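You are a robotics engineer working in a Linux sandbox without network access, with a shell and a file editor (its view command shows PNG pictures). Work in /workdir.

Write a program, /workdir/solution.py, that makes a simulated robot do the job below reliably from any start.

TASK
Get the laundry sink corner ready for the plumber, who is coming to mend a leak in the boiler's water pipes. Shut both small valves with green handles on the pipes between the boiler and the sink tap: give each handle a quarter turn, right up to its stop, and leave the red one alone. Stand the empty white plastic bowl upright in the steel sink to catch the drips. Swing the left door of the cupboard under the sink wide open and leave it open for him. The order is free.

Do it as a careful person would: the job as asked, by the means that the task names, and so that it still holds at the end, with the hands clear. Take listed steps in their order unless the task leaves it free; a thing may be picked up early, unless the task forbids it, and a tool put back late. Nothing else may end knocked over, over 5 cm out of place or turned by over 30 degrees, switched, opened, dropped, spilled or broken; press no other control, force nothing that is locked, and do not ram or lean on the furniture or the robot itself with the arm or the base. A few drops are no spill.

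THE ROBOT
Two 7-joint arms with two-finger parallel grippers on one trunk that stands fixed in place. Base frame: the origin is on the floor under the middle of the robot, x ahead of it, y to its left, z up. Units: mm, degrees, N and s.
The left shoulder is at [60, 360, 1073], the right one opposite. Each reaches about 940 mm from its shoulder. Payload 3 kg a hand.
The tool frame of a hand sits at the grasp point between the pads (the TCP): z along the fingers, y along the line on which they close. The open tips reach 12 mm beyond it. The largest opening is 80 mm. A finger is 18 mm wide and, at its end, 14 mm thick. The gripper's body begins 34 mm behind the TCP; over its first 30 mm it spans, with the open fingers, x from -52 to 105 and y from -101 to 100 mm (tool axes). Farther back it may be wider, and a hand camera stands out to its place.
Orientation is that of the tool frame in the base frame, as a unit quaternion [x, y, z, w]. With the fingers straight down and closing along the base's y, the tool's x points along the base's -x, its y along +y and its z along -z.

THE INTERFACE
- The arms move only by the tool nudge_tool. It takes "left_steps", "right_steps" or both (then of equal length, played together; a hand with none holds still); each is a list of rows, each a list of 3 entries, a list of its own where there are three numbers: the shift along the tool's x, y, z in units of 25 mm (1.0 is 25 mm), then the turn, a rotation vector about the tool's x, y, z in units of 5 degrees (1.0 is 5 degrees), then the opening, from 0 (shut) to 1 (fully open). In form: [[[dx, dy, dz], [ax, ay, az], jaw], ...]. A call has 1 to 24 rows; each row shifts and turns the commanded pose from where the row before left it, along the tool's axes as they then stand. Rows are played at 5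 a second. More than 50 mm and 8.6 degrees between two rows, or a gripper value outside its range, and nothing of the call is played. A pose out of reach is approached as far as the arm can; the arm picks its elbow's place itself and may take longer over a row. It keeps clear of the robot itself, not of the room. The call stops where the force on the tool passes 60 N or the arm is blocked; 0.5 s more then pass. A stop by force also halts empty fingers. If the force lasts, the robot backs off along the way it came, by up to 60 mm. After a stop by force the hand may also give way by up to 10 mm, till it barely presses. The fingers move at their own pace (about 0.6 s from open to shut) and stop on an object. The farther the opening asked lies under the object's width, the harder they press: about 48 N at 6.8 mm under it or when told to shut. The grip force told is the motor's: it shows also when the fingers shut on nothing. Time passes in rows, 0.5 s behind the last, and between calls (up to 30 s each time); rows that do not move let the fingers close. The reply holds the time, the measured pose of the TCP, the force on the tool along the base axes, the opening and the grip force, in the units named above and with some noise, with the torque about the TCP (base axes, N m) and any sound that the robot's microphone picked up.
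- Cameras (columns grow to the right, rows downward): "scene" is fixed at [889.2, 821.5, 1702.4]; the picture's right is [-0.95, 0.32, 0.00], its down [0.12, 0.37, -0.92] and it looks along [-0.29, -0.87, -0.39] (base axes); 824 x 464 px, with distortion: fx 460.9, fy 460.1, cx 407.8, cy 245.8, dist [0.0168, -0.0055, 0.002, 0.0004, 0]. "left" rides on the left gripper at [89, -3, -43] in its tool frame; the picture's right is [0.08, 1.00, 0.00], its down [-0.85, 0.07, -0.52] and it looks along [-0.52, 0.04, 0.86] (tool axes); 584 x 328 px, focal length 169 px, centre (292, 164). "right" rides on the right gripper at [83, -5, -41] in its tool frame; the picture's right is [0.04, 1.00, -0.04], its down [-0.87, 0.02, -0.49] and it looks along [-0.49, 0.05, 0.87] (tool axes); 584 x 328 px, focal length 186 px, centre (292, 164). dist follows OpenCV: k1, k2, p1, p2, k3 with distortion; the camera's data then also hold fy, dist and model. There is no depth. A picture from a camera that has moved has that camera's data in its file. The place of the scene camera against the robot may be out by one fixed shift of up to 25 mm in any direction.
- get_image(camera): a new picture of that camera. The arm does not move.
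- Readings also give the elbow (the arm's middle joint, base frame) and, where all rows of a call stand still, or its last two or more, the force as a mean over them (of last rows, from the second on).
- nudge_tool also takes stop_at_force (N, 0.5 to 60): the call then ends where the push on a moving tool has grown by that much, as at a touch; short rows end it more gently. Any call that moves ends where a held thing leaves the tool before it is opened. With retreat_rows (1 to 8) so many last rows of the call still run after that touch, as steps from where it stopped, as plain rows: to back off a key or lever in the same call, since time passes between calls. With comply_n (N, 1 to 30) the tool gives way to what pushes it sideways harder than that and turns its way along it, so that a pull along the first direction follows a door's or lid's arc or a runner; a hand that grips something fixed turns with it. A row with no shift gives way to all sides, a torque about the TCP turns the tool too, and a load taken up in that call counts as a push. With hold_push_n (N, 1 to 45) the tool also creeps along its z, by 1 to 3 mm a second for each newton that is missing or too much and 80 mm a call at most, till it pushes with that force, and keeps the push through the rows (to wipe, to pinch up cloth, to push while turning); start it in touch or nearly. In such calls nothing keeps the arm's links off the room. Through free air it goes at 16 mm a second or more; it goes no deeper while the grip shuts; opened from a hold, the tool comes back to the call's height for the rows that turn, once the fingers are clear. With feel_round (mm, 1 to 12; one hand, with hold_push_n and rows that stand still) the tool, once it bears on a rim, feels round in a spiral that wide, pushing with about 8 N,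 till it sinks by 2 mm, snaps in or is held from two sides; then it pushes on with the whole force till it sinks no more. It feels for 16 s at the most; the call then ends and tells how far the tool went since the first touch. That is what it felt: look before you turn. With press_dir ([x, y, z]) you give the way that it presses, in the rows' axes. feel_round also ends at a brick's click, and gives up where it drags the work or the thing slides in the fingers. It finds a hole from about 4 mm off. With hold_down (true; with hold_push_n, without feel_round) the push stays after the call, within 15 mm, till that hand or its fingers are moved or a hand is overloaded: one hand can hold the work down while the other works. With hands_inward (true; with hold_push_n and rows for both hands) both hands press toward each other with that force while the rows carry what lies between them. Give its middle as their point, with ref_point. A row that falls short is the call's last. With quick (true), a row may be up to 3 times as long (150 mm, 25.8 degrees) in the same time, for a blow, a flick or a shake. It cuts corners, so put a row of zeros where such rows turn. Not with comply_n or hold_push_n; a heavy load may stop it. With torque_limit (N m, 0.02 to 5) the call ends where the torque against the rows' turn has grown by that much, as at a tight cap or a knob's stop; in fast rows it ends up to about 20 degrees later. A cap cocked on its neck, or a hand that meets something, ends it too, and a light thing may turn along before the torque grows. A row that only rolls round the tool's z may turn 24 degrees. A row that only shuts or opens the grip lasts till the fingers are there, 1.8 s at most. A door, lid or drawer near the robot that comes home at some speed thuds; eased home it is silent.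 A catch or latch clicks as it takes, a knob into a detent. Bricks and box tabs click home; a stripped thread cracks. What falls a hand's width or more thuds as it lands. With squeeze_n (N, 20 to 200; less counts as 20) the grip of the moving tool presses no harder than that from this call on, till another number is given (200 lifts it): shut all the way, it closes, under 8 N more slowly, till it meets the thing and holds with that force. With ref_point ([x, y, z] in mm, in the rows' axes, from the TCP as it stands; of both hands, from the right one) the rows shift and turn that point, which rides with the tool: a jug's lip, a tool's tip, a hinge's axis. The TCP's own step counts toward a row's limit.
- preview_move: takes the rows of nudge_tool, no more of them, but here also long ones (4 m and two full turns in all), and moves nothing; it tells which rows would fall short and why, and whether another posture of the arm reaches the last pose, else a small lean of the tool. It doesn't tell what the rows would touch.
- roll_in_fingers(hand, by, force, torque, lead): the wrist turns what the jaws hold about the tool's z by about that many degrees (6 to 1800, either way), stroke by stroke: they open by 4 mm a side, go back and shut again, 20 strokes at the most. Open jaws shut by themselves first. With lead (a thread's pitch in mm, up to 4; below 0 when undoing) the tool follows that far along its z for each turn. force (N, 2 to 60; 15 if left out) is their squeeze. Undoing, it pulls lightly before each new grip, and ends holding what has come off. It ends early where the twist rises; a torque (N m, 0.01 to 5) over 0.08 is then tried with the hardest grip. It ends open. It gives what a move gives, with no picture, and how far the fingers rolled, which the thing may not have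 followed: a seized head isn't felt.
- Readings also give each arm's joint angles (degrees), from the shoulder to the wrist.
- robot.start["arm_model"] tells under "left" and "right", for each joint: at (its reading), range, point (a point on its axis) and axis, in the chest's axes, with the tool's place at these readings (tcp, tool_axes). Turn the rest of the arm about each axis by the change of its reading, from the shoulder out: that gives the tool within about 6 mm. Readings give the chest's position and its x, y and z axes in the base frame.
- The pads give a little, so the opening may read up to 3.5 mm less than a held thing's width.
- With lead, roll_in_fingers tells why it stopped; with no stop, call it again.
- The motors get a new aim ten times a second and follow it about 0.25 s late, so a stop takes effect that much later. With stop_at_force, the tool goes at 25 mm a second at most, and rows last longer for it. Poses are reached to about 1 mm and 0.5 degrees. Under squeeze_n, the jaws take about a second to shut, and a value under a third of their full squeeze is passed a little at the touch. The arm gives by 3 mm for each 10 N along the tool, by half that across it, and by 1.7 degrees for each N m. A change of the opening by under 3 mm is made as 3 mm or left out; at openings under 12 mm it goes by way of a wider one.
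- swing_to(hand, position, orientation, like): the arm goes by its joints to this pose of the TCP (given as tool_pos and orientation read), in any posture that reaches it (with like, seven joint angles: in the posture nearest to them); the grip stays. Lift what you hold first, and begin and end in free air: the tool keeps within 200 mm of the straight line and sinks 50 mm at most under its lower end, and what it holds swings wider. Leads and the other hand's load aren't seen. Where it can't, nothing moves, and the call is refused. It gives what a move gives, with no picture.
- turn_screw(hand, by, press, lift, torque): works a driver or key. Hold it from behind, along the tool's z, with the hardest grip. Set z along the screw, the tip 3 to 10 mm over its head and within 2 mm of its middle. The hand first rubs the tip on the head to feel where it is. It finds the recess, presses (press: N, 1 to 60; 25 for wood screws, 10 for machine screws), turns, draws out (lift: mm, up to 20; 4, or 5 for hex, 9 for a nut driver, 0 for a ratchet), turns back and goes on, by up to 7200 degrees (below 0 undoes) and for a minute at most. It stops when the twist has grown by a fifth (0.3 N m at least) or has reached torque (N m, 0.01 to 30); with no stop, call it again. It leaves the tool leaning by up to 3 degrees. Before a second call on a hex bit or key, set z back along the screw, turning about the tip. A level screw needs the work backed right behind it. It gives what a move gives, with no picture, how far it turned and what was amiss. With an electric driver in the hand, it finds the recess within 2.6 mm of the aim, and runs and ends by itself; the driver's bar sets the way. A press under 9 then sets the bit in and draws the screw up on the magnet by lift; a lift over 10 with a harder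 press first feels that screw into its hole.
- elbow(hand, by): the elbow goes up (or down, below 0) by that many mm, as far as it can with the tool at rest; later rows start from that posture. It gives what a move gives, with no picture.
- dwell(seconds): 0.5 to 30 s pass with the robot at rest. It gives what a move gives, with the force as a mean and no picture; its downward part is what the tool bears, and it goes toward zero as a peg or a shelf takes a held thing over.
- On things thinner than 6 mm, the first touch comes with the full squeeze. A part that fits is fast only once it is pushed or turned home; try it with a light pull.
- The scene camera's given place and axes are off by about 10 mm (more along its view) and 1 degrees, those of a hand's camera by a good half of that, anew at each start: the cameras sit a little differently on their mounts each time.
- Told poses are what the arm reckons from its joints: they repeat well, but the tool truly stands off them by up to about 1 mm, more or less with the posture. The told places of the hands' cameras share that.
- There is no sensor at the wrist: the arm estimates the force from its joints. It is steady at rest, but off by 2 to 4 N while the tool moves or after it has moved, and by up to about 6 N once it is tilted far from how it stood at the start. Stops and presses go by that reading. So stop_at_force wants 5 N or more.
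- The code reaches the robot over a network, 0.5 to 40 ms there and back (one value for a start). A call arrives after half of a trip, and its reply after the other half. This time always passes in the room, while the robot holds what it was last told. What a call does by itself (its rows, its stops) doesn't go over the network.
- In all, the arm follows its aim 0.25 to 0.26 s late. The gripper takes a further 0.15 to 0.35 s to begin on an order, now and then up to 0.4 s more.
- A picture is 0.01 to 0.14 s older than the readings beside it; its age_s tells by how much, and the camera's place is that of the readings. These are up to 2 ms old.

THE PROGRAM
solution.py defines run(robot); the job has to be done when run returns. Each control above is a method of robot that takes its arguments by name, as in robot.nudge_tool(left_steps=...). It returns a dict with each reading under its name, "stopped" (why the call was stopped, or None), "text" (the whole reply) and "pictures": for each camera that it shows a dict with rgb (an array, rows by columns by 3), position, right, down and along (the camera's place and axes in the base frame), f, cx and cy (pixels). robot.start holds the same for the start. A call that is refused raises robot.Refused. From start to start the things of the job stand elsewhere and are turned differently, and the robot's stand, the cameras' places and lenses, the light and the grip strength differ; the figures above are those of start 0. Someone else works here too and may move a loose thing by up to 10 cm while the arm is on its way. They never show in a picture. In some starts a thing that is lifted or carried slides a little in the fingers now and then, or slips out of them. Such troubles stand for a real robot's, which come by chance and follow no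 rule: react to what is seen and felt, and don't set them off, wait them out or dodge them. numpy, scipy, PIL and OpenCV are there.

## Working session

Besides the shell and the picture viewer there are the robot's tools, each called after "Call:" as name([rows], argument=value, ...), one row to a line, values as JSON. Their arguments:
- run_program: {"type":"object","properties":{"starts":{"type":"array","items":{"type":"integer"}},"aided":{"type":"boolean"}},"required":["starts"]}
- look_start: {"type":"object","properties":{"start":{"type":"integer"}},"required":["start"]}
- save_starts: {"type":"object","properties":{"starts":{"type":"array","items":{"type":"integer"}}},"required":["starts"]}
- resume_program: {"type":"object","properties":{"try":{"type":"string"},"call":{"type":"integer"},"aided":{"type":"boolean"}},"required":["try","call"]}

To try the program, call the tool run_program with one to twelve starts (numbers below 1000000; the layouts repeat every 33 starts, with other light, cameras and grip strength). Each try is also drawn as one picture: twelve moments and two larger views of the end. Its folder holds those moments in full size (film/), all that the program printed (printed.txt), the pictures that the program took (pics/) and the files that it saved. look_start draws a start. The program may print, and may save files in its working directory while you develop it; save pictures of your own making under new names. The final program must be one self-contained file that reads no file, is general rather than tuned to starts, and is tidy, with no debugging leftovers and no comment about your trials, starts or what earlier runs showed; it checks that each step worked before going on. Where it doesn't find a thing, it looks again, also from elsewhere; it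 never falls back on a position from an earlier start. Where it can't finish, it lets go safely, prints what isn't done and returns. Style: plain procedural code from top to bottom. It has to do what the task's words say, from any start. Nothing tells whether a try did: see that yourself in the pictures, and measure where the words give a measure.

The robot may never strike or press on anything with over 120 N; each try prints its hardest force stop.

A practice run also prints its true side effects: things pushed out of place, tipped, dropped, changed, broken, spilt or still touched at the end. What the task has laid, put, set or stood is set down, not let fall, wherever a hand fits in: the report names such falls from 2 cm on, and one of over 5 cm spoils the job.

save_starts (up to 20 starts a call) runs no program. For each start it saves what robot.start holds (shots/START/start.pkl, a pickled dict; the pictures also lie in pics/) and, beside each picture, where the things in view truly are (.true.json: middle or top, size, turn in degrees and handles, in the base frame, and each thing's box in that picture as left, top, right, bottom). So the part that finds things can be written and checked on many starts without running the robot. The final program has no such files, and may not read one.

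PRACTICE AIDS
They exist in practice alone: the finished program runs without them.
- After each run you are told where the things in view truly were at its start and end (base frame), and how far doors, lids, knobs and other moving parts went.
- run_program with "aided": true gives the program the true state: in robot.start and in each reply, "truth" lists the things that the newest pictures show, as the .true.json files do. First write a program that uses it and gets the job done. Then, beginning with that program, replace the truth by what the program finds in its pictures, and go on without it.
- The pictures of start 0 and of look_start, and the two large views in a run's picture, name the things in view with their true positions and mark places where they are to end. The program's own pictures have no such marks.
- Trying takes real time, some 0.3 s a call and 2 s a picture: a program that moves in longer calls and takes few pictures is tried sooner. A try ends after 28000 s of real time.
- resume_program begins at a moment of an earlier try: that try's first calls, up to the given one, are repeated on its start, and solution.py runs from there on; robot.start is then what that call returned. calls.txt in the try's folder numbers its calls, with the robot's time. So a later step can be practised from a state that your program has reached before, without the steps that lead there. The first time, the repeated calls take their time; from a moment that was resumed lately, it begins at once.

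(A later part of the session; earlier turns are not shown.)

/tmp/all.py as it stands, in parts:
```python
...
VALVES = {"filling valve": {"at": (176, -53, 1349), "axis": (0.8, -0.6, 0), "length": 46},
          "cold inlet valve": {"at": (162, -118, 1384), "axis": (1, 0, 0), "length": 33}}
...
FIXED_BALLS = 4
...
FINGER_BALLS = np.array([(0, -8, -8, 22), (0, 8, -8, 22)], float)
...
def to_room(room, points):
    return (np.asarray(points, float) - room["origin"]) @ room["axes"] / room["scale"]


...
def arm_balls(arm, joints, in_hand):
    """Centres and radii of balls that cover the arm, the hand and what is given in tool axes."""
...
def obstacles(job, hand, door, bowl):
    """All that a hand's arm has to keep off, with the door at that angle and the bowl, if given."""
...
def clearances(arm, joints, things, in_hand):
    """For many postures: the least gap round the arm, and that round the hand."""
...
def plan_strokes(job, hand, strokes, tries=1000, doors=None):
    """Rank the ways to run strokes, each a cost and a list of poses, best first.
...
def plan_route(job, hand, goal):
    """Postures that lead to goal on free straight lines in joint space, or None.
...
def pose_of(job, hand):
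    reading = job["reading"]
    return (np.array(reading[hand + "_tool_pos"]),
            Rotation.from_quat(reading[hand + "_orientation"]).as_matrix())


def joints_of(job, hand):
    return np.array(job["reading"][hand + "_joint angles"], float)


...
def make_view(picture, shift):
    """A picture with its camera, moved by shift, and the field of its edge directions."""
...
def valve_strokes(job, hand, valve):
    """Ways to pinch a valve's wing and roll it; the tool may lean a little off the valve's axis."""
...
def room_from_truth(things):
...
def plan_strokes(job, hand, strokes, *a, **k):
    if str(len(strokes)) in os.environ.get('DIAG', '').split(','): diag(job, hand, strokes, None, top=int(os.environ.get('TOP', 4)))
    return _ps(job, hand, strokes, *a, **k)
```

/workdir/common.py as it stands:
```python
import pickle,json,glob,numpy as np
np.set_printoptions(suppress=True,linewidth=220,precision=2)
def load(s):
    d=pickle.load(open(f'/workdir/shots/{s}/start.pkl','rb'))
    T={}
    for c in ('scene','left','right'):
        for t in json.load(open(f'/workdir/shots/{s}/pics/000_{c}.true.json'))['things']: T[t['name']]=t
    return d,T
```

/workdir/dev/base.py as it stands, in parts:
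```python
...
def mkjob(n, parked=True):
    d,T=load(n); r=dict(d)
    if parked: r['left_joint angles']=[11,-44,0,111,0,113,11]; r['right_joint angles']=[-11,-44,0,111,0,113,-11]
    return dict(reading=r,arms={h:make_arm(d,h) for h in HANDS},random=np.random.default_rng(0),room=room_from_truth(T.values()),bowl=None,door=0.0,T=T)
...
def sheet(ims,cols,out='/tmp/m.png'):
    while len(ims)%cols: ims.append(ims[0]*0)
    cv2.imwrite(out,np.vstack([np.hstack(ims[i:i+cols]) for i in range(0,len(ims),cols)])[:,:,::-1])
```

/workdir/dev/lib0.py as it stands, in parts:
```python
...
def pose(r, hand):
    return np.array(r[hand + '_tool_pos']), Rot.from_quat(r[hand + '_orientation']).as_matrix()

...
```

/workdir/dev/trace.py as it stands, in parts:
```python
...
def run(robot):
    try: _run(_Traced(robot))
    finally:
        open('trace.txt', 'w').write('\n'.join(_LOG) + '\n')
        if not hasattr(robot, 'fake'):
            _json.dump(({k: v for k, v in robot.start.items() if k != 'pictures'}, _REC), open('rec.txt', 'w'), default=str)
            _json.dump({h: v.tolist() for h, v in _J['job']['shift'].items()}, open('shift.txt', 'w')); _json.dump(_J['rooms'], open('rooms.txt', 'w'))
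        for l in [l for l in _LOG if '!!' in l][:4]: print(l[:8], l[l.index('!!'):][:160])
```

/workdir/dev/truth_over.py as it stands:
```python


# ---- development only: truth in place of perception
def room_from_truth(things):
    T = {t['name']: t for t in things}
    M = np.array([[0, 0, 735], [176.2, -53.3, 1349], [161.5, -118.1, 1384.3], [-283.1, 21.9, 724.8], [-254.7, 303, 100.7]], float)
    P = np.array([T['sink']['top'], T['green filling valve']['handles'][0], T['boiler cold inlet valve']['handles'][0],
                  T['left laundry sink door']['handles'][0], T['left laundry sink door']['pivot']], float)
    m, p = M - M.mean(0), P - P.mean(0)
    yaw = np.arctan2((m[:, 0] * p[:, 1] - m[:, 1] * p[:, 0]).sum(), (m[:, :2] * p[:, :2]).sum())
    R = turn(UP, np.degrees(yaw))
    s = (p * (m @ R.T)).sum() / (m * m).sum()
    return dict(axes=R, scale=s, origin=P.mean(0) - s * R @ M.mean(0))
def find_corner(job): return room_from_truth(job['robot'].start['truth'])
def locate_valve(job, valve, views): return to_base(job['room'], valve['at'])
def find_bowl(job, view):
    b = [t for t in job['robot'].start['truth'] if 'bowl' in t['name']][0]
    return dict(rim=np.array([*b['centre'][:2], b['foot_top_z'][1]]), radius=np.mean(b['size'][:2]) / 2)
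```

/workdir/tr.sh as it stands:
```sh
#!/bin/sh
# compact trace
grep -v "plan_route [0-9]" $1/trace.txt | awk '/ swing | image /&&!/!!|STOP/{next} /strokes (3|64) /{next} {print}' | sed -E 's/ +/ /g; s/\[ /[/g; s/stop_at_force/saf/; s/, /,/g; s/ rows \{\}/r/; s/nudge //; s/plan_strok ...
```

Call:
run_program(starts=[1,25,11], aided=true)

```text
start 1: the program ran to its end; ended at 229 s after 161 calls; force stops 0; side effects: none; picture: runs/015_start1/film.png
truly, at the start (base frame, mm): green filling valve middle [614.0, -682.0, 1352.0], turned to 90.0 degrees (shut 0.0, open 90.0); boiler cold inlet valve middle [563.0, -723.0, 1387.0], turned to 90.0 degrees (shut 0.0, open 90.0); white plastic bowl middle [766.0, 80.0, 932.0], turned -38.0 degrees; sink top [510.0, -526.0, 735.0], turned 141.0 degrees; left laundry sink door middle [408.0, -261.0, 482.0], turned to 0.0 degrees (shut 0.0, open 105.0)
truly, at the end (base frame, mm): green filling valve middle [614.0, -682.0, 1352.0], turned to -0.0 degrees (shut 0.0, open 90.0); boiler cold inlet valve middle [563.0, -723.0, 1387.0], turned to -0.0 degrees (shut 0.0, open 90.0); white plastic bowl middle [504.0, -522.0, 772.0], turned -32.0 degrees; sink top [510.0, -526.0, 735.0], turned 141.0 degrees; left laundry sink door middle [370.0, -222.0, 482.0], turned to 19.3 degrees (shut 0.0, open 105.0); boiler cord middle [374.0, -829.0, 1306.0]
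truly, parts that move: green filling valve turns from 0 (shut) to 90 (open) degrees: 90 at the start, -0 to 90 on the way, -0 at the end; boiler cold inlet valve turns from 0 (shut) to 90 (open) degrees: 90 at the start, -0 to 90 on the way, -0 at the end; left laundry sink door turns from 0 (shut) to 105 (open) degrees: 0 at the start, 0 to 21.2 on the way, 19.3 at the end; heating flow valve turns from 0 (shut) to 90 (open) degrees: 90 at the start, 90 to 90 on the way, 90 at the end; swan neck spout turns from -40 (shut) to 40 (open) degrees: 0 at the start, 0 to 0 on the way, 0 at the end; wall soap dispenser lid turns from 0 (shut) to 70 (open) degrees: -0 at the start, -0 to -0 on the way, -0 at the end; hot tap turns from 0 (shut) to 80 (open) degrees: 0 at the start, 0 to 0 on the way, 0 at the end; soap dispenser button slides from 0 (shut) to 10 (open) mm: -0 at the start, -0 to -0 on the way, -0 at the end
Not done: the left cupboard door is not wide open.
98 nudge !!STOP stopped in row 3 (left hand): the force on the tool changed by as much as was asked; the commanded pose now lies on the row's line
112 nudg !!STOP stopped in row 3 (left hand): the force on the tool changed by as much as was asked; the commanded pose now lies on the row's line
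126 nudg !!STOP stopped in row 3 (left hand): the force on the tool changed by as much as was asked; the commanded pose now lies on the row's line
140 nudg !!STOP stopped in row 3 (left hand): the force on the tool changed by as much as was asked; the commanded pose now lies on the row's line

start 25: the program ran to its end; ended at 250 s after 172 calls; force stops 2, the hardest at 89 N; side effects: sink unit door1 is still touched; picture: runs/015_start25/film.png
truly, at the start (base frame, mm): green filling valve middle [876.0, -210.0, 1327.0], turned to 90.0 degrees (shut 0.0, open 90.0); boiler cold inlet valve middle [861.0, -271.0, 1362.0], turned to 90.0 degrees (shut 0.0, open 90.0); white plastic bowl middle [523.0, 454.0, 919.0], turned 102.0 degrees; sink top [704.0, -149.0, 727.0], turned 178.0 degrees; left laundry sink door middle [469.0, -2.0, 480.0], turned to 0.0 degrees (shut 0.0, open 105.0)
truly, at the end (base frame, mm): green filling valve middle [876.0, -210.0, 1327.0], turned to -0.0 degrees (shut 0.0, open 90.0); boiler cold inlet valve middle [861.0, -271.0, 1362.0], turned to -0.0 degrees (shut 0.0, open 90.0); white plastic bowl middle [698.0, -147.0, 764.0], turned 103.0 degrees; sink top [704.0, -149.0, 727.0], turned 178.0 degrees; left laundry sink door middle [316.0, 108.0, 480.0], turned to 72.9 degrees (shut 0.0, open 105.0); laundry light switch middle [134.0, -630.0, 1236.0], turned to 10.0 degrees (shut 0.0, open 10.0); pantry light switch middle [134.0, -630.0, 1157.0], turned to 10.0 degrees (shut 0.0, open 10.0)
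truly, parts that move: green filling valve turns from 0 (shut) to 90 (open) degrees: 90 at the start, -0 to 90 on the way, -0 at the end; boiler cold inlet valve turns from 0 (shut) to 90 (open) degrees: 90 at the start, -0 to 90 on the way, -0 at the end; left laundry sink door turns from 0 (shut) to 105 (open) degrees: 0 at the start, 0 to 73 on the way, 72.9 at the end; heating flow valve turns from 0 (shut) to 90 (open) degrees: 90 at the start, 90 to 90 on the way, 90 at the end; swan neck spout turns from -40 (shut) to 40 (open) degrees: 0 at the start, 0 to 0 on the way, 0 at the end; wall soap dispenser lid turns from 0 (shut) to 70 (open) degrees: -0 at the start, -0 to -0 on the way, -0 at the end; hot tap turns from 0 (shut) to 80 (open) degrees: 0 at the start, 0 to 0 on the way, 0 at the end; soap dispenser button slides from 0 (shut) to 10 (open) mm: -0 at the start, -0 to -0 on the way, -0 at the end
Not done: the left cupboard door is not wide open.
20 nudge !!STOP stopped in row 1 (right hand): the force on the tool passed its limit at 82 N (the readings are from after the stop); the commande
28 nudge !!STOP stopped in row 1 (right hand): the force on the tool passed its limit at 89 N (the readings are from after the stop); the commande
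108 nudg !!STOP stopped in row 21 (right hand): the force on the tool changed by as much as was asked; the commanded pose now lies on the row's li
123 nudg !!STOP stopped in row 6 (right hand): the force on the tool changed by as much as was asked; the commanded pose now lies on the row's lin

start 11: the program ran to its end; ended at 237 s after 180 calls; force stops 0; side effects: none; picture: runs/015_start11/film.png
truly, at the start (base frame, mm): green filling valve middle [903.0, -595.0, 1254.0], turned to 90.0 degrees (shut 0.0, open 90.0); boiler cold inlet valve middle [887.0, -653.0, 1287.0], turned to 90.0 degrees (shut 0.0, open 90.0); white plastic bowl middle [577.0, -81.0, 864.0], turned 4.0 degrees; sink top [740.0, -534.0, 681.0], turned 177.0 degrees; left laundry sink door middle [519.0, -389.0, 446.0], turned to 0.0 degrees (shut 0.0, open 105.0)
truly, at the end (base frame, mm): green filling valve middle [903.0, -595.0, 1254.0], turned to 0.3 degrees (shut 0.0, open 90.0); boiler cold inlet valve middle [887.0, -653.0, 1287.0], turned to 0.1 degrees (shut 0.0, open 90.0); white plastic bowl middle [747.0, -534.0, 716.0], turned 0.0 degrees; sink top [740.0, -534.0, 681.0], turned 177.0 degrees; left laundry sink door middle [467.0, -379.0, 446.0], turned to 20.1 degrees (shut 0.0, open 105.0)
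truly, parts that move: green filling valve turns from 0 (shut) to 90 (open) degrees: 90 at the start, 0.3 to 90 on the way, 0.3 at the end; boiler cold inlet valve turns from 0 (shut) to 90 (open) degrees: 90 at the start, 0.1 to 90 on the way, 0.1 at the end; left laundry sink door turns from 0 (shut) to 105 (open) degrees: 0 at the start, 0 to 21.2 on the way, 20.1 at the end; swan neck spout turns from -40 (shut) to 40 (open) degrees: 0 at the start, 0 to 0 on the way, 0 at the end; heating flow valve turns from 0 (shut) to 90 (open) degrees: 90 at the start, 90 to 90 on the way, 90 at the end; wall soap dispenser lid turns from 0 (shut) to 70 (open) degrees: -0 at the start, -0 to -0 on the way, -0 at the end; hot tap turns from 0 (shut) to 80 (open) degrees: 0 at the start, 0 to 0 on the way, 0 at the end; soap dispenser button slides from 0 (shut) to 10 (open) mm: -0 at the start, -0 to -0 on the way, -0 at the end
Not done: the left cupboard door is not wide open.
108 nudg !!STOP stopped in row 3 (right hand): the force on the tool changed by as much as was asked; the commanded pose now lies on the row's lin
124 nudg !!STOP stopped in row 3 (right hand): the force on the tool changed by as much as was asked; the commanded pose now lies on the row's lin
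139 nudg !!STOP stopped in row 3 (right hand): the force on the tool changed by as much as was asked; the commanded pose now lies on the row's lin
155 nudg !!STOP stopped in row 3 (right hand): the force on the tool changed by as much as was asked; the commanded pose now lies on the row's lin
```

```bash
cd /workdir && ./tr.sh runs/015_start1 150 | sed -E 's/ q \[[^]]*\]//' | head -72
```

```text
 > sink_in_view sup 0.76 err [-0. 11. 3.] cpu 0.41
 > right strokes 12 ways 162 best (0.49,4,cost 0.17,move 105,[1,-16,-7,123,-103,68,-70])
2 right t 3.5 F [2 1 -3] Tz 0.35 gap 80.0 12 rows {quick: True} [90.0,90.0,([766,80,932],0),0.0] 
 > sight_valve turned 0
 > meeting_point err [-4.9 4. 1.4]
4 right t 5.2 F [3 3 -4] Tz 0.32 gap 32.2 3r [90.0,90.0,([766,80,932],0),0.0] 
 > sight_valve turned 0
 > meeting_point err [-1.3 1.5 -0.4]
6 right t 5.9 F [1 3 -3] Tz 0.32 gap 32.2 1r [90.0,90.0,([766,80,932],0),0.0] 
7 right t 8.2 F [-2 3 -4] Tz 0.31 gap 13.9 1 rows {squeeze_n: 20} [90.0,90.0,([766,80,932],0),0.0] 
8 right t 9.5 F [-2 3 -4] Tz -0.31 gap 13.3 4 rows {squeeze_n: 200} [16.1,90.0,([766,80,932],0),0.0] 
9 right t 12.1 F [2 2 -1] Tz -0.04 gap 13.0 16 rows {torque_limit: 0.4} [-0.0,90.0,([766,80,932],0),0.0] STOP row 11 the 
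10 right t 13.2 F [1 2 -4] Tz 0.25 gap 31.9 1r [-0.0,90.0,([766,80,932],0),0.0] 
11 right t 14.5 F [1 3 -4] Tz 0.31 gap 31.9 4r [-0.0,90.0,([766,80,932],0),0.0] 
 > sight_valve turned 90
 > right strokes 12 ways 498 best (0.91,0,cost 0.00,move 104,[1,-37,-32,128,-125,17,-73]) cpu 0.61
 > sight_valve turned 0
 > meeting_point err [-2.6 -0.4 -0.7]
19 right t 22.2 F [1 3 -2] Tz 0.10 gap 31.9 3r [-0.0,90.0,([766,80,932],0),0.0] 
 > sight_valve turned 0
 > meeting_point err [-0.4 0.2 -1.7]
21 right t 22.9 F [0 3 -4] Tz 0.20 gap 31.9 1r [-0.0,90.0,([766,80,932],0),0.0] 
22 right t 25.0 F [-1 4 -4] Tz 0.13 gap 13.3 1 rows {squeeze_n: 20} [-0.0,90.0,([766,80,932],0),0.0] 
23 right t 26.4 F [2 5 1] Tz -0.10 gap 13.0 4 rows {squeeze_n: 200} [-0.0,17.5,([766,80,932],0),0.0] 
24 right t 28.8 F [0 3 -2] Tz 0.08 gap 13.0 16 rows {torque_limit: 0.4} [-0.0,-0.0,([766,80,932],0),0.0] STOP row 10 the
25 right t 29.9 F [1 4 -3] Tz 0.24 gap 31.9 1r [-0.0,-0.0,([766,80,932],0),0.0] 
26 right t 31.2 F [3 4 -4] Tz 0.11 gap 31.9 4r [-0.0,-0.0,([766,80,932],0),0.0] 
 > sight_valve turned 90
 > bowl_in_view sup 0.59 err [-2.3 -2.3 -0.2] r 91.6
 > right strokes 480 ways 516 best (0.28,330,cost 0.00,move 87,[36,32,-12,81,14,59,50]) cpu 1.44
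 > left strokes 480 ways 0 best []
 > bowl_in_view sup 0.77 err [-0.4 -0.1 -0.2] r 91.8
50 right t 63.4 F [0 1 0] Tz -0.07 gap 48.0 2 rows {saf: 10} [-0.0,-0.0,([766,80,932],0),0.0] 
 > bowl_in_view sup 0.71 err [1.1 -1.4 -0.2] r 90.6
52 right t 65.9 F [0 3 0] Tz -0.07 gap 48.0 2 rows {saf: 10} [-0.0,-0.0,([766,80,932],0),0.0] 
53 right t 67.0 F [1 3 0] Tz -0.02 gap 4.0 1 rows {squeeze_n: 200} [-0.0,-0.0,([761,81,932],1),0.0] 
54 right t 68.2 F [1 2 -1] Tz -0.07 gap 4.0 3r [-0.0,-0.0,([760,82,954],1),0.0] 
55 right t 73.5 F [0 2 -1] Tz 0.03 gap 3.7 24r [-0.0,-0.0,([535,-290,955],1),0.0] 
56 right t 76.4 F [0 1 -2] Tz -0.14 gap 3.7 12r [-0.0,-0.0,([506,-524,956],1),0.0] 
57 right t 84.7 F [1 1 -1] Tz -0.01 gap 3.1 22 rows {saf: 6} [-0.0,-0.0,([504,-523,772],2),0.0] STOP row 20 the force on th
58 right t 85.8 F [1 1 0] Tz -0.01 gap 40.3 1r [-0.0,-0.0,([505,-521,772],4),0.0] 
59 right t 87.5 F [1 1 0] Tz 0.16 gap 40.3 6r [-0.0,-0.0,([504,-522,772],4),0.0] 
 > bowl_in_view sup 0.68 err [6.8 -1.7 -11.8] r 89.6
 > door_in_views seen None felt 0.0
 > right strokes 160 ways 509 best (0.87,77,cost 0.48,move 133,[28,30,20,157,-76,72,-184]) cpu 1.22
 > left strokes 160 ways 199 best (0.98,57,cost 0.10,move 168,[32,59,42,100,-121,31,102]) cpu 0.96
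 > handle_in_views sup 0.70 err [5.3 -0.4 0.7]
76 right t 107.5 F [0 4 -4] Tz -0.09 gap 36.3 2 rows {saf: 12} [-0.0,-0.0,([504,-522,772],4),0.0] 
 > handle_in_views sup 0.67 err [4.7 -0.3 0.8]
78 right t 109.2 F [2 4 -5] Tz -0.18 gap 36.3 1 rows {saf: 12} [-0.0,-0.0,([504,-522,772],4),0.0] 
79 right t 111.7 F [2 1 -3] Tz -0.02 gap 13.0 1 rows {squeeze_n: 20} [-0.0,-0.0,([504,-522,772],4),0.0] 
80 right t 116.0 F [-7 -3 -4] Tz 0.68 gap 11.8 19 rows {squeeze_n: 200} [-0.0,-0.0,([504,-522,772],4),21.2] 
81 right t 118.2 F [1 2 -3] Tz -0.21 gap 35.6 1r [-0.0,-0.0,([504,-522,772],4),20.6] 
82 right t 119.1 F [2 3 -3] Tz -0.20 gap 35.6 2r [-0.0,-0.0,([504,-522,772],4),20.6] 
 > door_in_views seen 29.0 felt 20.7
92 right t 131.0 F [0 1 0] Tz 0.13 gap 0.0 1r [-0.0,-0.0,([504,-522,772],4),20.6] 
93 left t 133.2 F [0 0 0] Tz 0.11 gap 0.0 1r [-0.0,-0.0,([504,-522,772],4),20.6] 
 > right strokes 216 ways 46 best (1.49,59,cost 0.35,move 114,[88,-63,-65,171,-73,83,-80]) cpu 0.49
 > left strokes 216 ways 824 best (0.35,199,cost 0.00,move 83,[29,37,48,110,-56,34,-42]) cpu 0.84
98 left t 144.0 F [0 0 3] Tz 0.14 gap 0.0 3 rows {saf: 12} [-0.0,-0.0,([504,-522,772],4),20.5] !!STOP stopped in row 3 (le
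99 left t 144.9 F [0 0 0] Tz 0.01 gap 0.0 2r [-0.0,-0.0,([504,-522,772],4),20.8] 
 > door_in_views seen 29.0 felt 27.0
106 right t 151.1 F [1 2 0] Tz -0.02 gap 0.0 1r [-0.0,-0.0,([504,-522,772],4),20.8] 
107 left t 151.8 F [0 1 0] Tz 0.02 gap 0.0 1r [-0.0,-0.0,([504,-522,772],4),20.8] 
 > right strokes 216 ways 35 best (1.49,58,cost 0.35,move 111,[85,-58,-62,171,-71,78,-81]) cpu 0.49
 > left strokes 216 ways 791 best (0.34,198,cost 0.00,move 82,[31,36,45,110,-54,33,-43]) cpu 0.81
112 left t 162.5 F [0 0 1] Tz 0.08 gap 0.0 3 rows {saf: 12} [-0.0,-0.0,([504,-522,772],4),20.6] !!STOP stopped in row 3 (l
113 left t 163.5 F [-1 0 1] Tz 0.16 gap 0.0 2r [-0.0,-0.0,([504,-522,772],4),20.6] 
 > door_in_views seen 29.0 felt 27.0
120 right t 171.4 F [0 1 0] Tz -0.05 gap 0.0 1r [-0.0,-0.0,([504,-522,772],4),20.6] 
121 left t 172.1 F [0 0 0] Tz -0.01 gap 0.0 1r [-0.0,-0.0,([504,-522,772],4),20.6] 
 > right strokes 216 ways 35 best (1.62,57,cost 0.35,move 90,[65,-40,-41,173,-57,57,-90]) cpu 0.49
```

```bash
cd /workdir && ./tr.sh runs/015_start25 150 | sed -E 's/ q \[[^]]*\]//; s/\(\[[^)]*\),//' | awk 'NR<=46 || /handle_in|door_in|STOP/' | head -60;  ./tr.sh runs/015_start11 150 | sed -E 's/ q \[[^]]*\]//; s/\(\[[^)]*\),//' | grep -E '> [^rl]|STOP|quick' | head -24
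```

```text
 > sink_in_view sup 0.70 err [-4. 8. -2.] cpu 0.34
 > right strokes 12 ways 136 best (0.52,4,cost 0.17,move 110,[26,18,1,86,-101,61,-73])
2 right t 3.7 F [-3 -1 -2] Tz -0.11 gap 79.9 13 rows {quick: True} [90.0,90.0,0.0] 
 > sight_valve turned 0
 > meeting_point err [-4.5 4.1 4.7]
4 right t 4.8 F [-2 0 -1] Tz -0.25 gap 31.9 3r [90.0,90.0,0.0] 
 > sight_valve turned 0
 > meeting_point err [-3.6 3.5 4.3]
6 right t 5.7 F [-2 -1 -3] Tz -0.30 gap 31.9 1r [90.0,90.0,0.0] 
7 right t 7.2 F [-4 -3 -2] Tz -0.26 gap 13.7 1 rows {squeeze_n: 20} [90.0,90.0,0.0] 
8 right t 8.5 F [-14 -6 -4] Tz -0.41 gap 13.3 4 rows {squeeze_n: 200} [15.0,90.0,0.0] 
9 right t 11.2 F [-1 -3 -3] Tz -0.61 gap 13.5 16 rows {torque_limit: 0.4} [-0.0,90.0,0.0] STOP row 11 the 
10 right t 12.3 F [-2 -2 -4] Tz -0.01 gap 31.5 1r [-0.0,90.0,0.0] 
11 right t 13.6 F [-1 0 -3] Tz -0.18 gap 31.5 4r [-0.0,90.0,0.0] 
 > sight_valve turned 90
 > right strokes 12 ways 444 best (1.08,0,cost 0.00,move 78,[-22,3,27,94,-132,10,-49]) cpu 0.60
 > sight_valve turned 0
 > meeting_point err [-3.4 1.2 2.4]
18 right t 20.4 F [-3 0 -3] Tz -0.56 gap 31.5 3r [-0.0,90.0,0.0] 
 > sight_valve turned 0
 > meeting_point err [0. 1.1 0.6]
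20 right t 21.4 F [-4 0 -1] Tz -0.50 gap 31.5 1r [-0.0,90.0,0.0] !!STOP stopped in row 1 (right hand): th
21 right t 22.1 F [-2 0 0] Tz -0.45 gap 31.5 1r [-0.0,90.0,0.0] 
22 right t 23.4 F [-1 0 -2] Tz -0.36 gap 31.5 4r [-0.0,90.0,0.0] 
 > sight_valve turned 0
 > right strokes 12 ways 498 best (0.90,0,cost 0.00,move 13,[-22,3,27,94,-132,10,-49]) cpu 0.61
 > sight_valve turned 0
 > meeting_point err [-3.3 1.6 2.6]
26 right t 26.5 F [-2 0 -2] Tz -0.46 gap 31.5 3r [-0.0,90.0,0.0] 
 > sight_valve turned 0
 > meeting_point err [-0.2 1.4 1. ]
28 right t 27.8 F [-2 -1 -3] Tz -0.46 gap 31.5 1r [-0.0,90.0,0.0] !!STOP stopped in row 1 (right hand): t
29 right t 28.5 F [-2 -1 -3] Tz -0.45 gap 31.5 1r [-0.0,90.0,0.0] 
30 right t 29.8 F [-2 -1 -2] Tz -0.48 gap 31.5 4r [-0.0,90.0,0.0] 
 > sight_valve turned 0
 > right strokes 12 ways 461 best (0.90,0,cost 0.00,move 14,[-22,3,27,94,-132,10,-49]) cpu 0.63
 > sight_valve turned 0
 > meeting_point err [-3.1 0.9 2.7]
34 right t 32.9 F [-2 0 -2] Tz -0.51 gap 31.5 3r [-0.0,90.0,0.0] 
 > sight_valve turned 0
 > meeting_point err [-0.8 0.9 1.5]
36 right t 33.7 F [-5 1 -4] Tz -0.38 gap 31.5 1r [-0.0,90.0,0.0] 
37 right t 35.9 F [-2 0 -4] Tz -0.40 gap 13.0 1 rows {squeeze_n: 20} [-0.0,90.0,0.0] 
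38 right t 37.2 F [-6 -3 -1] Tz -0.40 gap 12.8 4 rows {squeeze_n: 200} [-0.0,16.9,0.0] 
39 right t 40.4 F [-3 0 -1] Tz -0.58 gap 13.3 16 rows {torque_limit: 0.4} [-0.0,-0.0,0.0] STOP row 10 th
40 right t 41.5 F [-2 0 -1] Tz -0.44 gap 32.2 1r [-0.0,-0.0,0.0] 
67 left t 89.3 F [0 -1 0] Tz 0.23 gap 2.9 21 rows {saf: 6} [-0.0,-0.0,0.0] STOP row 20 the force on the t
 > door_in_views seen None felt 0.0
 > handle_in_views sup 0.76 err [1.5 1. -0.9]
 > handle_in_views sup 0.73 err [1.5 1.2 -0.7]
 > door_in_views seen None felt 20.9
108 right t 156.8 F [0 -3 -2] Tz 0.17 gap 0.0 24 rows {saf: 25} [-0.0,-0.0,72.9] !!STOP stopped in row 21 
 > door_in_views seen 71.2 felt 72.6
123 right t 179.3 F [0 -2 -2] Tz 0.10 gap 0.0 15 rows {saf: 25} [-0.0,-0.0,72.9] !!STOP stopped in row 6
 > door_in_views seen 71.2 felt 72.7
137 right t 198.4 F [0 -2 -1] Tz 0.09 gap 0.0 15 rows {saf: 25} [-0.0,-0.0,72.9] !!STOP stopped in row 6
 > door_in_views seen 71.2 felt 72.5
152 right t 222.2 F [0 -1 -1] Tz 0.15 gap 0.0 15 rows {saf: 25} [-0.0,-0.0,73.0] !!STOP stopped in row 
 > door_in_views seen 71.2 felt 72.8
166 right t 243.5 F [0 -2 0] Tz -0.11 gap 0.0 15 rows {saf: 25} [-0.0,-0.0,72.9] !!STOP stopped in row 5
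 > sink_in_view sup 0.70 err [-6. 9. 4.] cpu 0.42
2 right t 6.0 F [-2 -1 -5] Tz -0.23 gap 79.9 24 rows {quick: True} [90.0,90.0,0.0] 
3 right t 7.0 F [-1 -2 -5] Tz -0.36 gap 79.9 2 rows {quick: True} [90.0,90.0,0.0] 
 > sight_valve turned 0
 > meeting_point err [-7.3 6.3 4.7]
 > sight_valve turned 0
 > meeting_point err [-2. 2.7 2.3]
10 right t 14.5 F [0 -2 -4] Tz -0.31 gap 12.2 16 rows {torque_limit: 0.4} [0.3,90.0,0.0] STOP row 9 the 
 > sight_valve turned 90
 > sight_valve turned 0
 > meeting_point err [0.5 0. -0.8]
 > sight_valve turned 0
 > meeting_point err [-2. -0.5 -2. ]
33 right t 42.5 F [1 -4 -4] Tz -0.23 gap 12.6 16 rows {torque_limit: 0.4} [0.3,0.1,0.0] STOP row 10 the 
 > sight_valve turned 90
 > bowl_in_view sup 0.54 err [-1.6 -1.7 -0.5] r 93.4
 > bowl_in_view sup 0.75 err [-2.1 0.1 -0.5] r 94.0
 > bowl_in_view sup 0.60 err [-3.3 -3.4 -0.5] r 90.2
65 right t 96.5 F [1 -2 0] Tz 0.05 gap 2.9 20 rows {saf: 6} [0.3,0.1,0.0] STOP row 18 the force on the t
 > bowl_in_view sup 0.73 err [0.9 2.9 -12.3] r 94.2
 > door_in_views seen None felt 0.0
 > handle_in_views sup 0.75 err [-0.2 -0.3 -1.4]
 > handle_in_views sup 0.76 err [-0.5 -0.4 -1. ]
 > door_in_views seen 29.2 felt 21.2
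```

View /workdir/runs/015_start25/film.png

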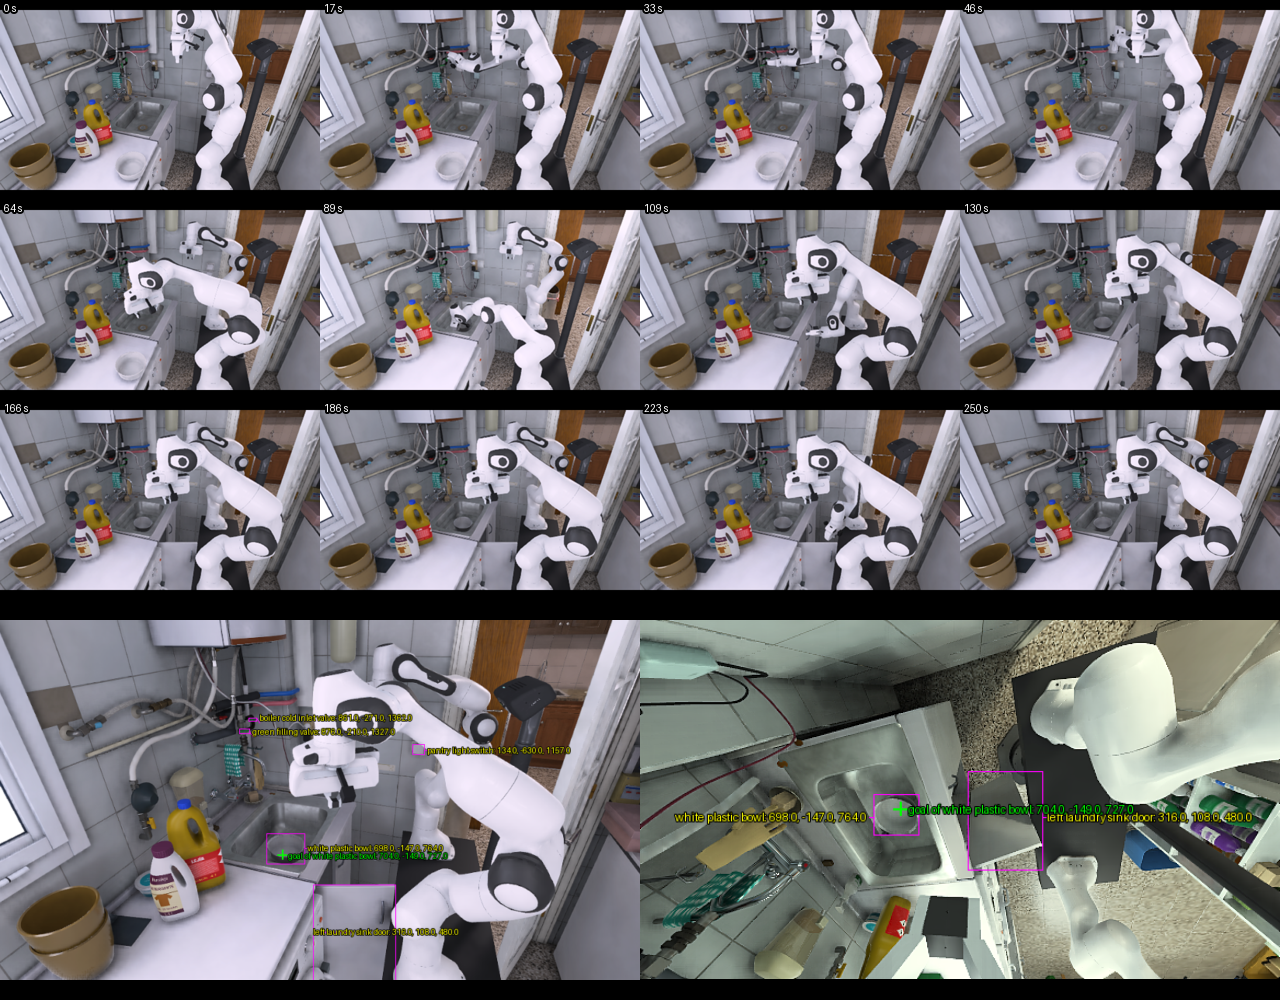

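```bash
cd /workdir && cat >> dev/base.py <<'EOF'
def rec(run):
    st,R=json.load(open('/workdir/runs/'+run+'/rec.txt')); return st,{n:(name,kw,r) for n,name,kw,r in R}
def views(run):
    st,R=rec(run); sh=json.load(open('/workdir/runs/'+run+'/shift.txt')); rooms=json.load(open('/workdir/runs/'+run+'/rooms.txt'))
    F=[f for f in sorted(glob.glob('/workdir/runs/'+run+'/pics/*.png')) if '/000_' not in f]; V={}; last=st; T={t['name']:t for t in st.get('truth',[])}
    for n,(name,kw,r) in R.items():
        T={**T,**{t['name']:t for t in r.get('truth',[])}}
        if name!='get_image': last=r; continue
        if len(V)>=len(F): break
        f=F[len(V)]; h=kw['camera']; c=json.load(open(f[:-3]+'json')); c['rgb']=cv2.imread(f)[:,:,::-1]; pose=pose_of({'reading':last},h)
        v=make_view(c,pose[1]@sh[h]); rm=rooms[len(V)]; v.update(name=f,hand=h,T=T,pose=pose,room=rm and {k:np.array(x) for k,x in rm.items()},true=room_from_truth(st['truth']) if 'truth' in st else None); V[n]=v
    return V
EOF
cat > /tmp/t.py <<'EOF'
exec(open('/workdir/dev/base.py').read())
st,R=rec('015_start25'); room=room_from_truth(st['truth']); T={t['name']:t for t in st['truth']}
print(T['boiler cold inlet valve']); print(T['green filling valve']); print(T['left laundry sink door'], room)
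c=np.array(T['boiler cold inlet valve']['handles'][0])
for n in (18,20,21,26,28,34,36,37):
    r=R[n][2]; print(n,((r['right_tool_pos']-c)@room['axes']).round(1),r['right_force'],r['right_wrist_torque'], np.round(R[n][1]['right_steps'][0][0],2))
print(R[20][2]['text'][:600])
V=views('015_start25')
sheet([cv2.resize(V[k]['rgb'][100:,130:450],None,fx=2.5,fy=2.5,interpolation=cv2.INTER_CUBIC) for k in (19,12)],2)
EOF
python3 /tmp/t.py
```

```text
Traceback (most recent call last):
  File "/tmp/t.py", line 2, in <module>
    st,R=rec('015_start25'); room=room_from_truth(st['truth']); T={t['name']:t for t in st['truth']}
         ~~~^^^^^^^^^^^^^^^
  File "<string>", line 27, in rec
FileNotFoundError: [Errno 2] No such file or directory: '/workdir/runs/015_start25/rec.txt'
```

View /tmp/m.png

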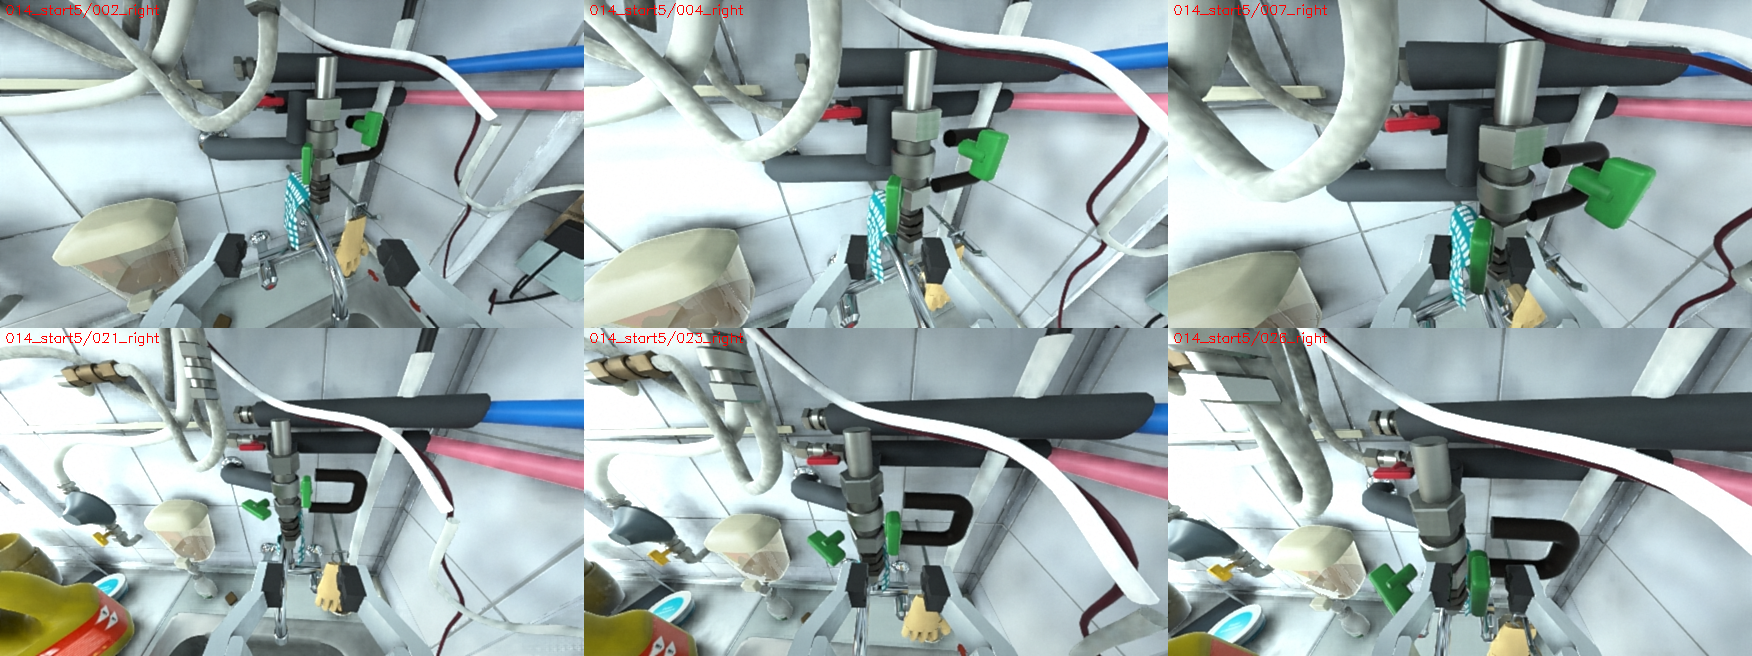

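```bash
cd /workdir && ls -la runs/015_start25 | head -20; ls -la runs/*/rec.txt | tail -3; sed -n 17,22p runs/015_start25/calls.txt | cut -c1-300; ls runs/015_start25/pics/*.png | sed 's/.*\///' | head -14 | tr '\n' ' '; python3 - <<'EOF'
exec(open('/workdir/dev/base.py').read())
j=mkjob(25); T=j['T']
for k in ('boiler cold inlet valve','green filling valve','left laundry sink door'): print({a:b for a,b in T[k].items() if a in('centre','size','handles','pivot','foot_top_z','axis')})
print(j['room'])
F=[f for f in sorted(glob.glob('/workdir/runs/015_start25/pics/*.png')) if '/000_' not in f]
sheet([cv2.resize(cv2.imread(F[k])[100:,130:450,::-1],None,fx=2.5,fy=2.5,interpolation=cv2.INTER_CUBIC) for k in (5,2)],2)
EOF
```

```text
total 1848
drwxr-xr-x  4 agent agent    4096 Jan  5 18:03 .
drwxr-xr-x 26 agent agent    4096 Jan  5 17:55 ..
-rw-r--r--  1 agent agent    3578 Jan  1  1970 calls.txt
drwxr-xr-x  2 agent agent    4096 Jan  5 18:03 film
-rw-r--r--  1 agent agent 1784770 Jan  1  1970 film.png
drwxr-xr-x  2 agent agent    4096 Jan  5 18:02 pics
-rw-r--r--  1 agent agent     639 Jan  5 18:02 printed.txt
-rw-r--r--  1 agent agent   51789 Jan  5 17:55 solution.py
-rw-r--r--  1 agent agent   28204 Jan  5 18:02 trace.txt
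17 19.2 s get_image
18 20.4 s nudge_tool
19 20.5 s get_image
20 21.4 s nudge_tool
21 22.1 s nudge_tool
22 23.4 s nudge_tool
000_left.png 000_right.png 000_scene.png 001_right.png 003_right.png 005_right.png 014_right.png 020_right.png 022_right.png 027_right.png 029_right.png 031_right.png 036_right.png 038_right.png {'centre': [861.0, -271.0, 1362.0], 'handles': [[857.0, -271.0, 1362.0]], 'axis': [-1.0, 0.04, 0.0], 'pivot': [877.0, -271.0, 1362.0]}
{'centre': [876.0, -210.0, 1327.0], 'handles': [[874.0, -208.0, 1327.0]], 'axis': [-0.78, 0.63, 0.0], 'pivot': [889.0, -220.0, 1327.0]}
{'centre': [469.0, -2.0, 480.0], 'handles': [[428.0, -117.0, 717.0]], 'axis': [0.0, 0.0, -1.0], 'pivot': [467.0, 157.0, 107.0]}
{'axes': array([[ 1.  ,  0.04,  0.  ],
       [-0.04,  1.  ,  0.  ],
       [ 0.  ,  0.  ,  1.  ]]), 'scale': np.float64(0.9776486975203315), 'origin': array([ 703.9 , -149.15,    8.43])}ls: cannot access 'runs/*/rec.txt': No such file or directory
```

View /tmp/m.png

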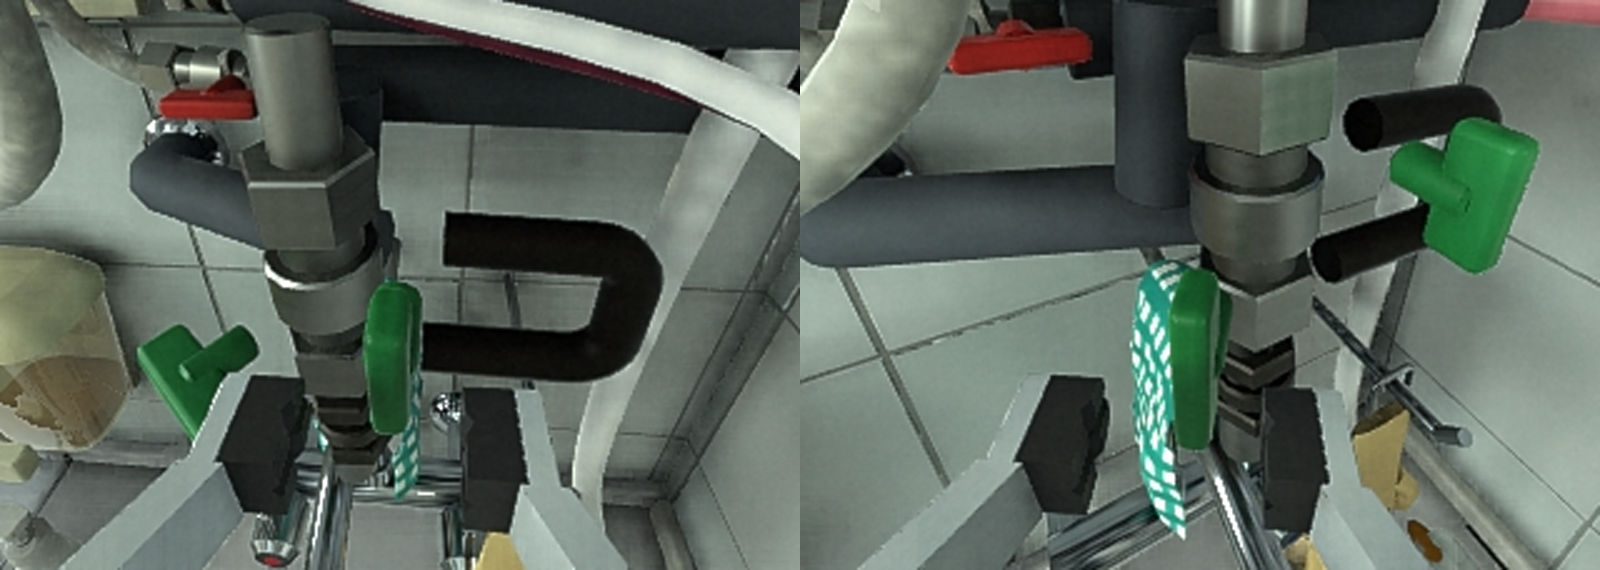

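```bash
cd /workdir && sed -i "s/if not hasattr(robot, 'fake'):/if type(robot).__name__ != 'Fake':/" dev/trace.py && cat > /tmp/t.py <<'EOF'
exec(open('/workdir/dev/base.py').read())
for n in (10,11,15,27,0):
    job=mkjob(n,False); h='right'; arm=job['arms'][h]; now=joints_of(job,h); print(n,now.round(),pose_of(job,h)[0])
    S=valve_strokes(job,h,VALVES['filling valve']); W=plan_strokes(job,h,S,500); th=obstacles(job,h,0,None)
    out=[]
    for i,(c,k,q) in enumerate(W[:150]):
        Q=np.linspace(now,q,30); g=clearances(arm,Q,th,FINGER_BALLS).min(1); out.append((g.min(),i,c,k,q,g.argmin()))
    for g,i,c,k,q,m in [out[0]]+sorted(out,key=lambda o:-o[0])[:2]:
        cc,r=arm_balls(arm,np.linspace(now,q,30)[m],FINGER_BALLS); mid,ax,hf,ro=th
        G=np.linalg.norm(np.maximum(np.abs(np.einsum('bta,tak->btk',cc[0][:,None]-mid,ax))-hf,0),axis=2)-ro-r[:,None]; G[:FIXED_BALLS]=999; b,t=np.unravel_index(G.argmin(),G.shape)
        print('   rank',i,'cost %.2f'%c,'stroke',k,q.round(),'direct gap %.0f at %d'%(g,m),'ball',b,'thing',to_room(job['room'],mid[t]).round())
    for i in range(2):
        t=time.process_time(); r=plan_route(job,h,W[0][2]); print('   route',[x.round().astype(int).tolist() for x in r[:-1]],'len %.0f'%np.abs(np.diff([now]+r,axis=0)).max(1).sum(),'cpu %.2f'%(time.process_time()-t))
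EOF
python3 /tmp/t.py
```

```text
10 [  6. -30.   2.  72.   1. 138.   9.] [ 255.5 -320.9 1522.5]
   rank 0 cost 0.54 stroke 4 [   4.   17.   -2.   91. -126.   33.  -50.] direct gap 9 at 21 ball 22 thing [ 188.  -40. 2130.]
   rank 125 cost 1.67 stroke 2 [ 135.  -36. -113.   94. -143.   63.  -66.] direct gap 75 at 21 ball 20 thing [ 188.  -40. 2130.]
   rank 97 cost 1.12 stroke 0 [ 132.  -39. -106.   92. -135.   61.  -77.] direct gap 65 at 21 ball 20 thing [ 188.  -40. 2130.]
   route [[27, 12, -18, 119, -8, 96, -45]] len 172 cpu 0.03
   route [[-37, -4, 19, 118, -50, 120, -20]] len 138 cpu 0.02
11 [  6. -34.  -4.  90.  -2. 124.   1.] [ 312.  -371.1 1457.8]
   rank 0 cost 0.52 stroke 4 [  -3.   17.  -10.   92. -132.   30.  -42.] direct gap 14 at 20 ball 22 thing [ 187.  -40. 2130.]
   rank 86 cost 0.92 stroke 0 [ 122.  -31. -117.   94. -132.   52.  -69.] direct gap 80 at 26 ball 22 thing [ 175.  -45. 1571.]
   rank 97 cost 1.24 stroke 5 [ 45.  64. -88. 101.  -1. -23.  65.] direct gap 76 at 21 ball 27 thing [ 159.  -78. 1177.]
   route [[24, 9, -24, 132, -13, 86, -48]] len 168 cpu 0.02
   route [[8, -17, -8, 89, -24, 110, -18]] len 130 cpu 0.02
15 [ -5. -26.  -8.  96.  -4. 110. -14.] [ 398.4 -471.1 1397.3]
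   rank 0 cost 0.51 stroke 4 [  -6.   18.   -2.   94. -142.   30.  -34.] direct gap 23 at 19 ball 22 thing [ 187.  -40. 2130.]
   rank 61 cost 0.94 stroke 0 [ -55.   30.   60.   96. -136.   48.  -63.] direct gap 82 at 15 ball 16 thing [ 187.  -40. 2130.]
   rank 72 cost 1.03 stroke 0 [ -57.   32.   63.   97. -137.   49.  -64.] direct gap 80 at 24 ball 22 thing [ 204.   11. 1416.]
   route [[16, 14, -25, 136, -17, 77, -55]] len 166 cpu 0.03
   route [[-2, -11, -10, 94, -27, 99, -29]] len 139 cpu 0.02
27 [-62. -22.  -7. 107.  -3.  95. -69.] [ 192.8 -758.2 1306.5]
   rank 0 cost 0.40 stroke 4 [-33.   1.  20.  96. -99.  60. -80.] direct gap 20 at 17 ball 22 thing [ 120. -241. 1352.]
   rank 21 cost 0.49 stroke 4 [-124.  -54.   71.  101.  -26.   18. -105.] direct gap 37 at 0 ball 20 thing [-1200.  -702.  1300.]
   rank 58 cost 0.55 stroke 2 [-124.  -45.   79.   95.  -55.   33.  -85.] direct gap 37 at 0 ball 20 thing [-1200.  -702.  1300.]
   route [[-23, -3, -3, 80, 1, 67, -112]] len 142 cpu 0.02
   route [[-50, -25, -8, 105, -22, 87, -80]] len 96 cpu 0.01
0 [  3. -18.   5.  51.   3. 147.  10.] [ 268.  -310.7 1558.4]
   rank 0 cost 0.53 stroke 4 [  -6.  -13.  -15.  113. -104.   60.  -76.] direct gap 100 at 16 ball 16 thing [ 188.  -40. 2130.]
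   rank 79 cost 0.80 stroke 6 [ -17.  -12.   -5.  116. -114.   62.  -67.] direct gap 105 at 26 ball 26 thing [ 175.  -45. 1571.]
   rank 78 cost 0.80 stroke 6 [ -17.  -12.   -5.  116. -114.   62.  -67.] direct gap 105 at 26 ball 26 thing [ 175.  -45. 1571.]
   route [] len 107 cpu 0.00
   route [] len 107 cpu 0.00
```

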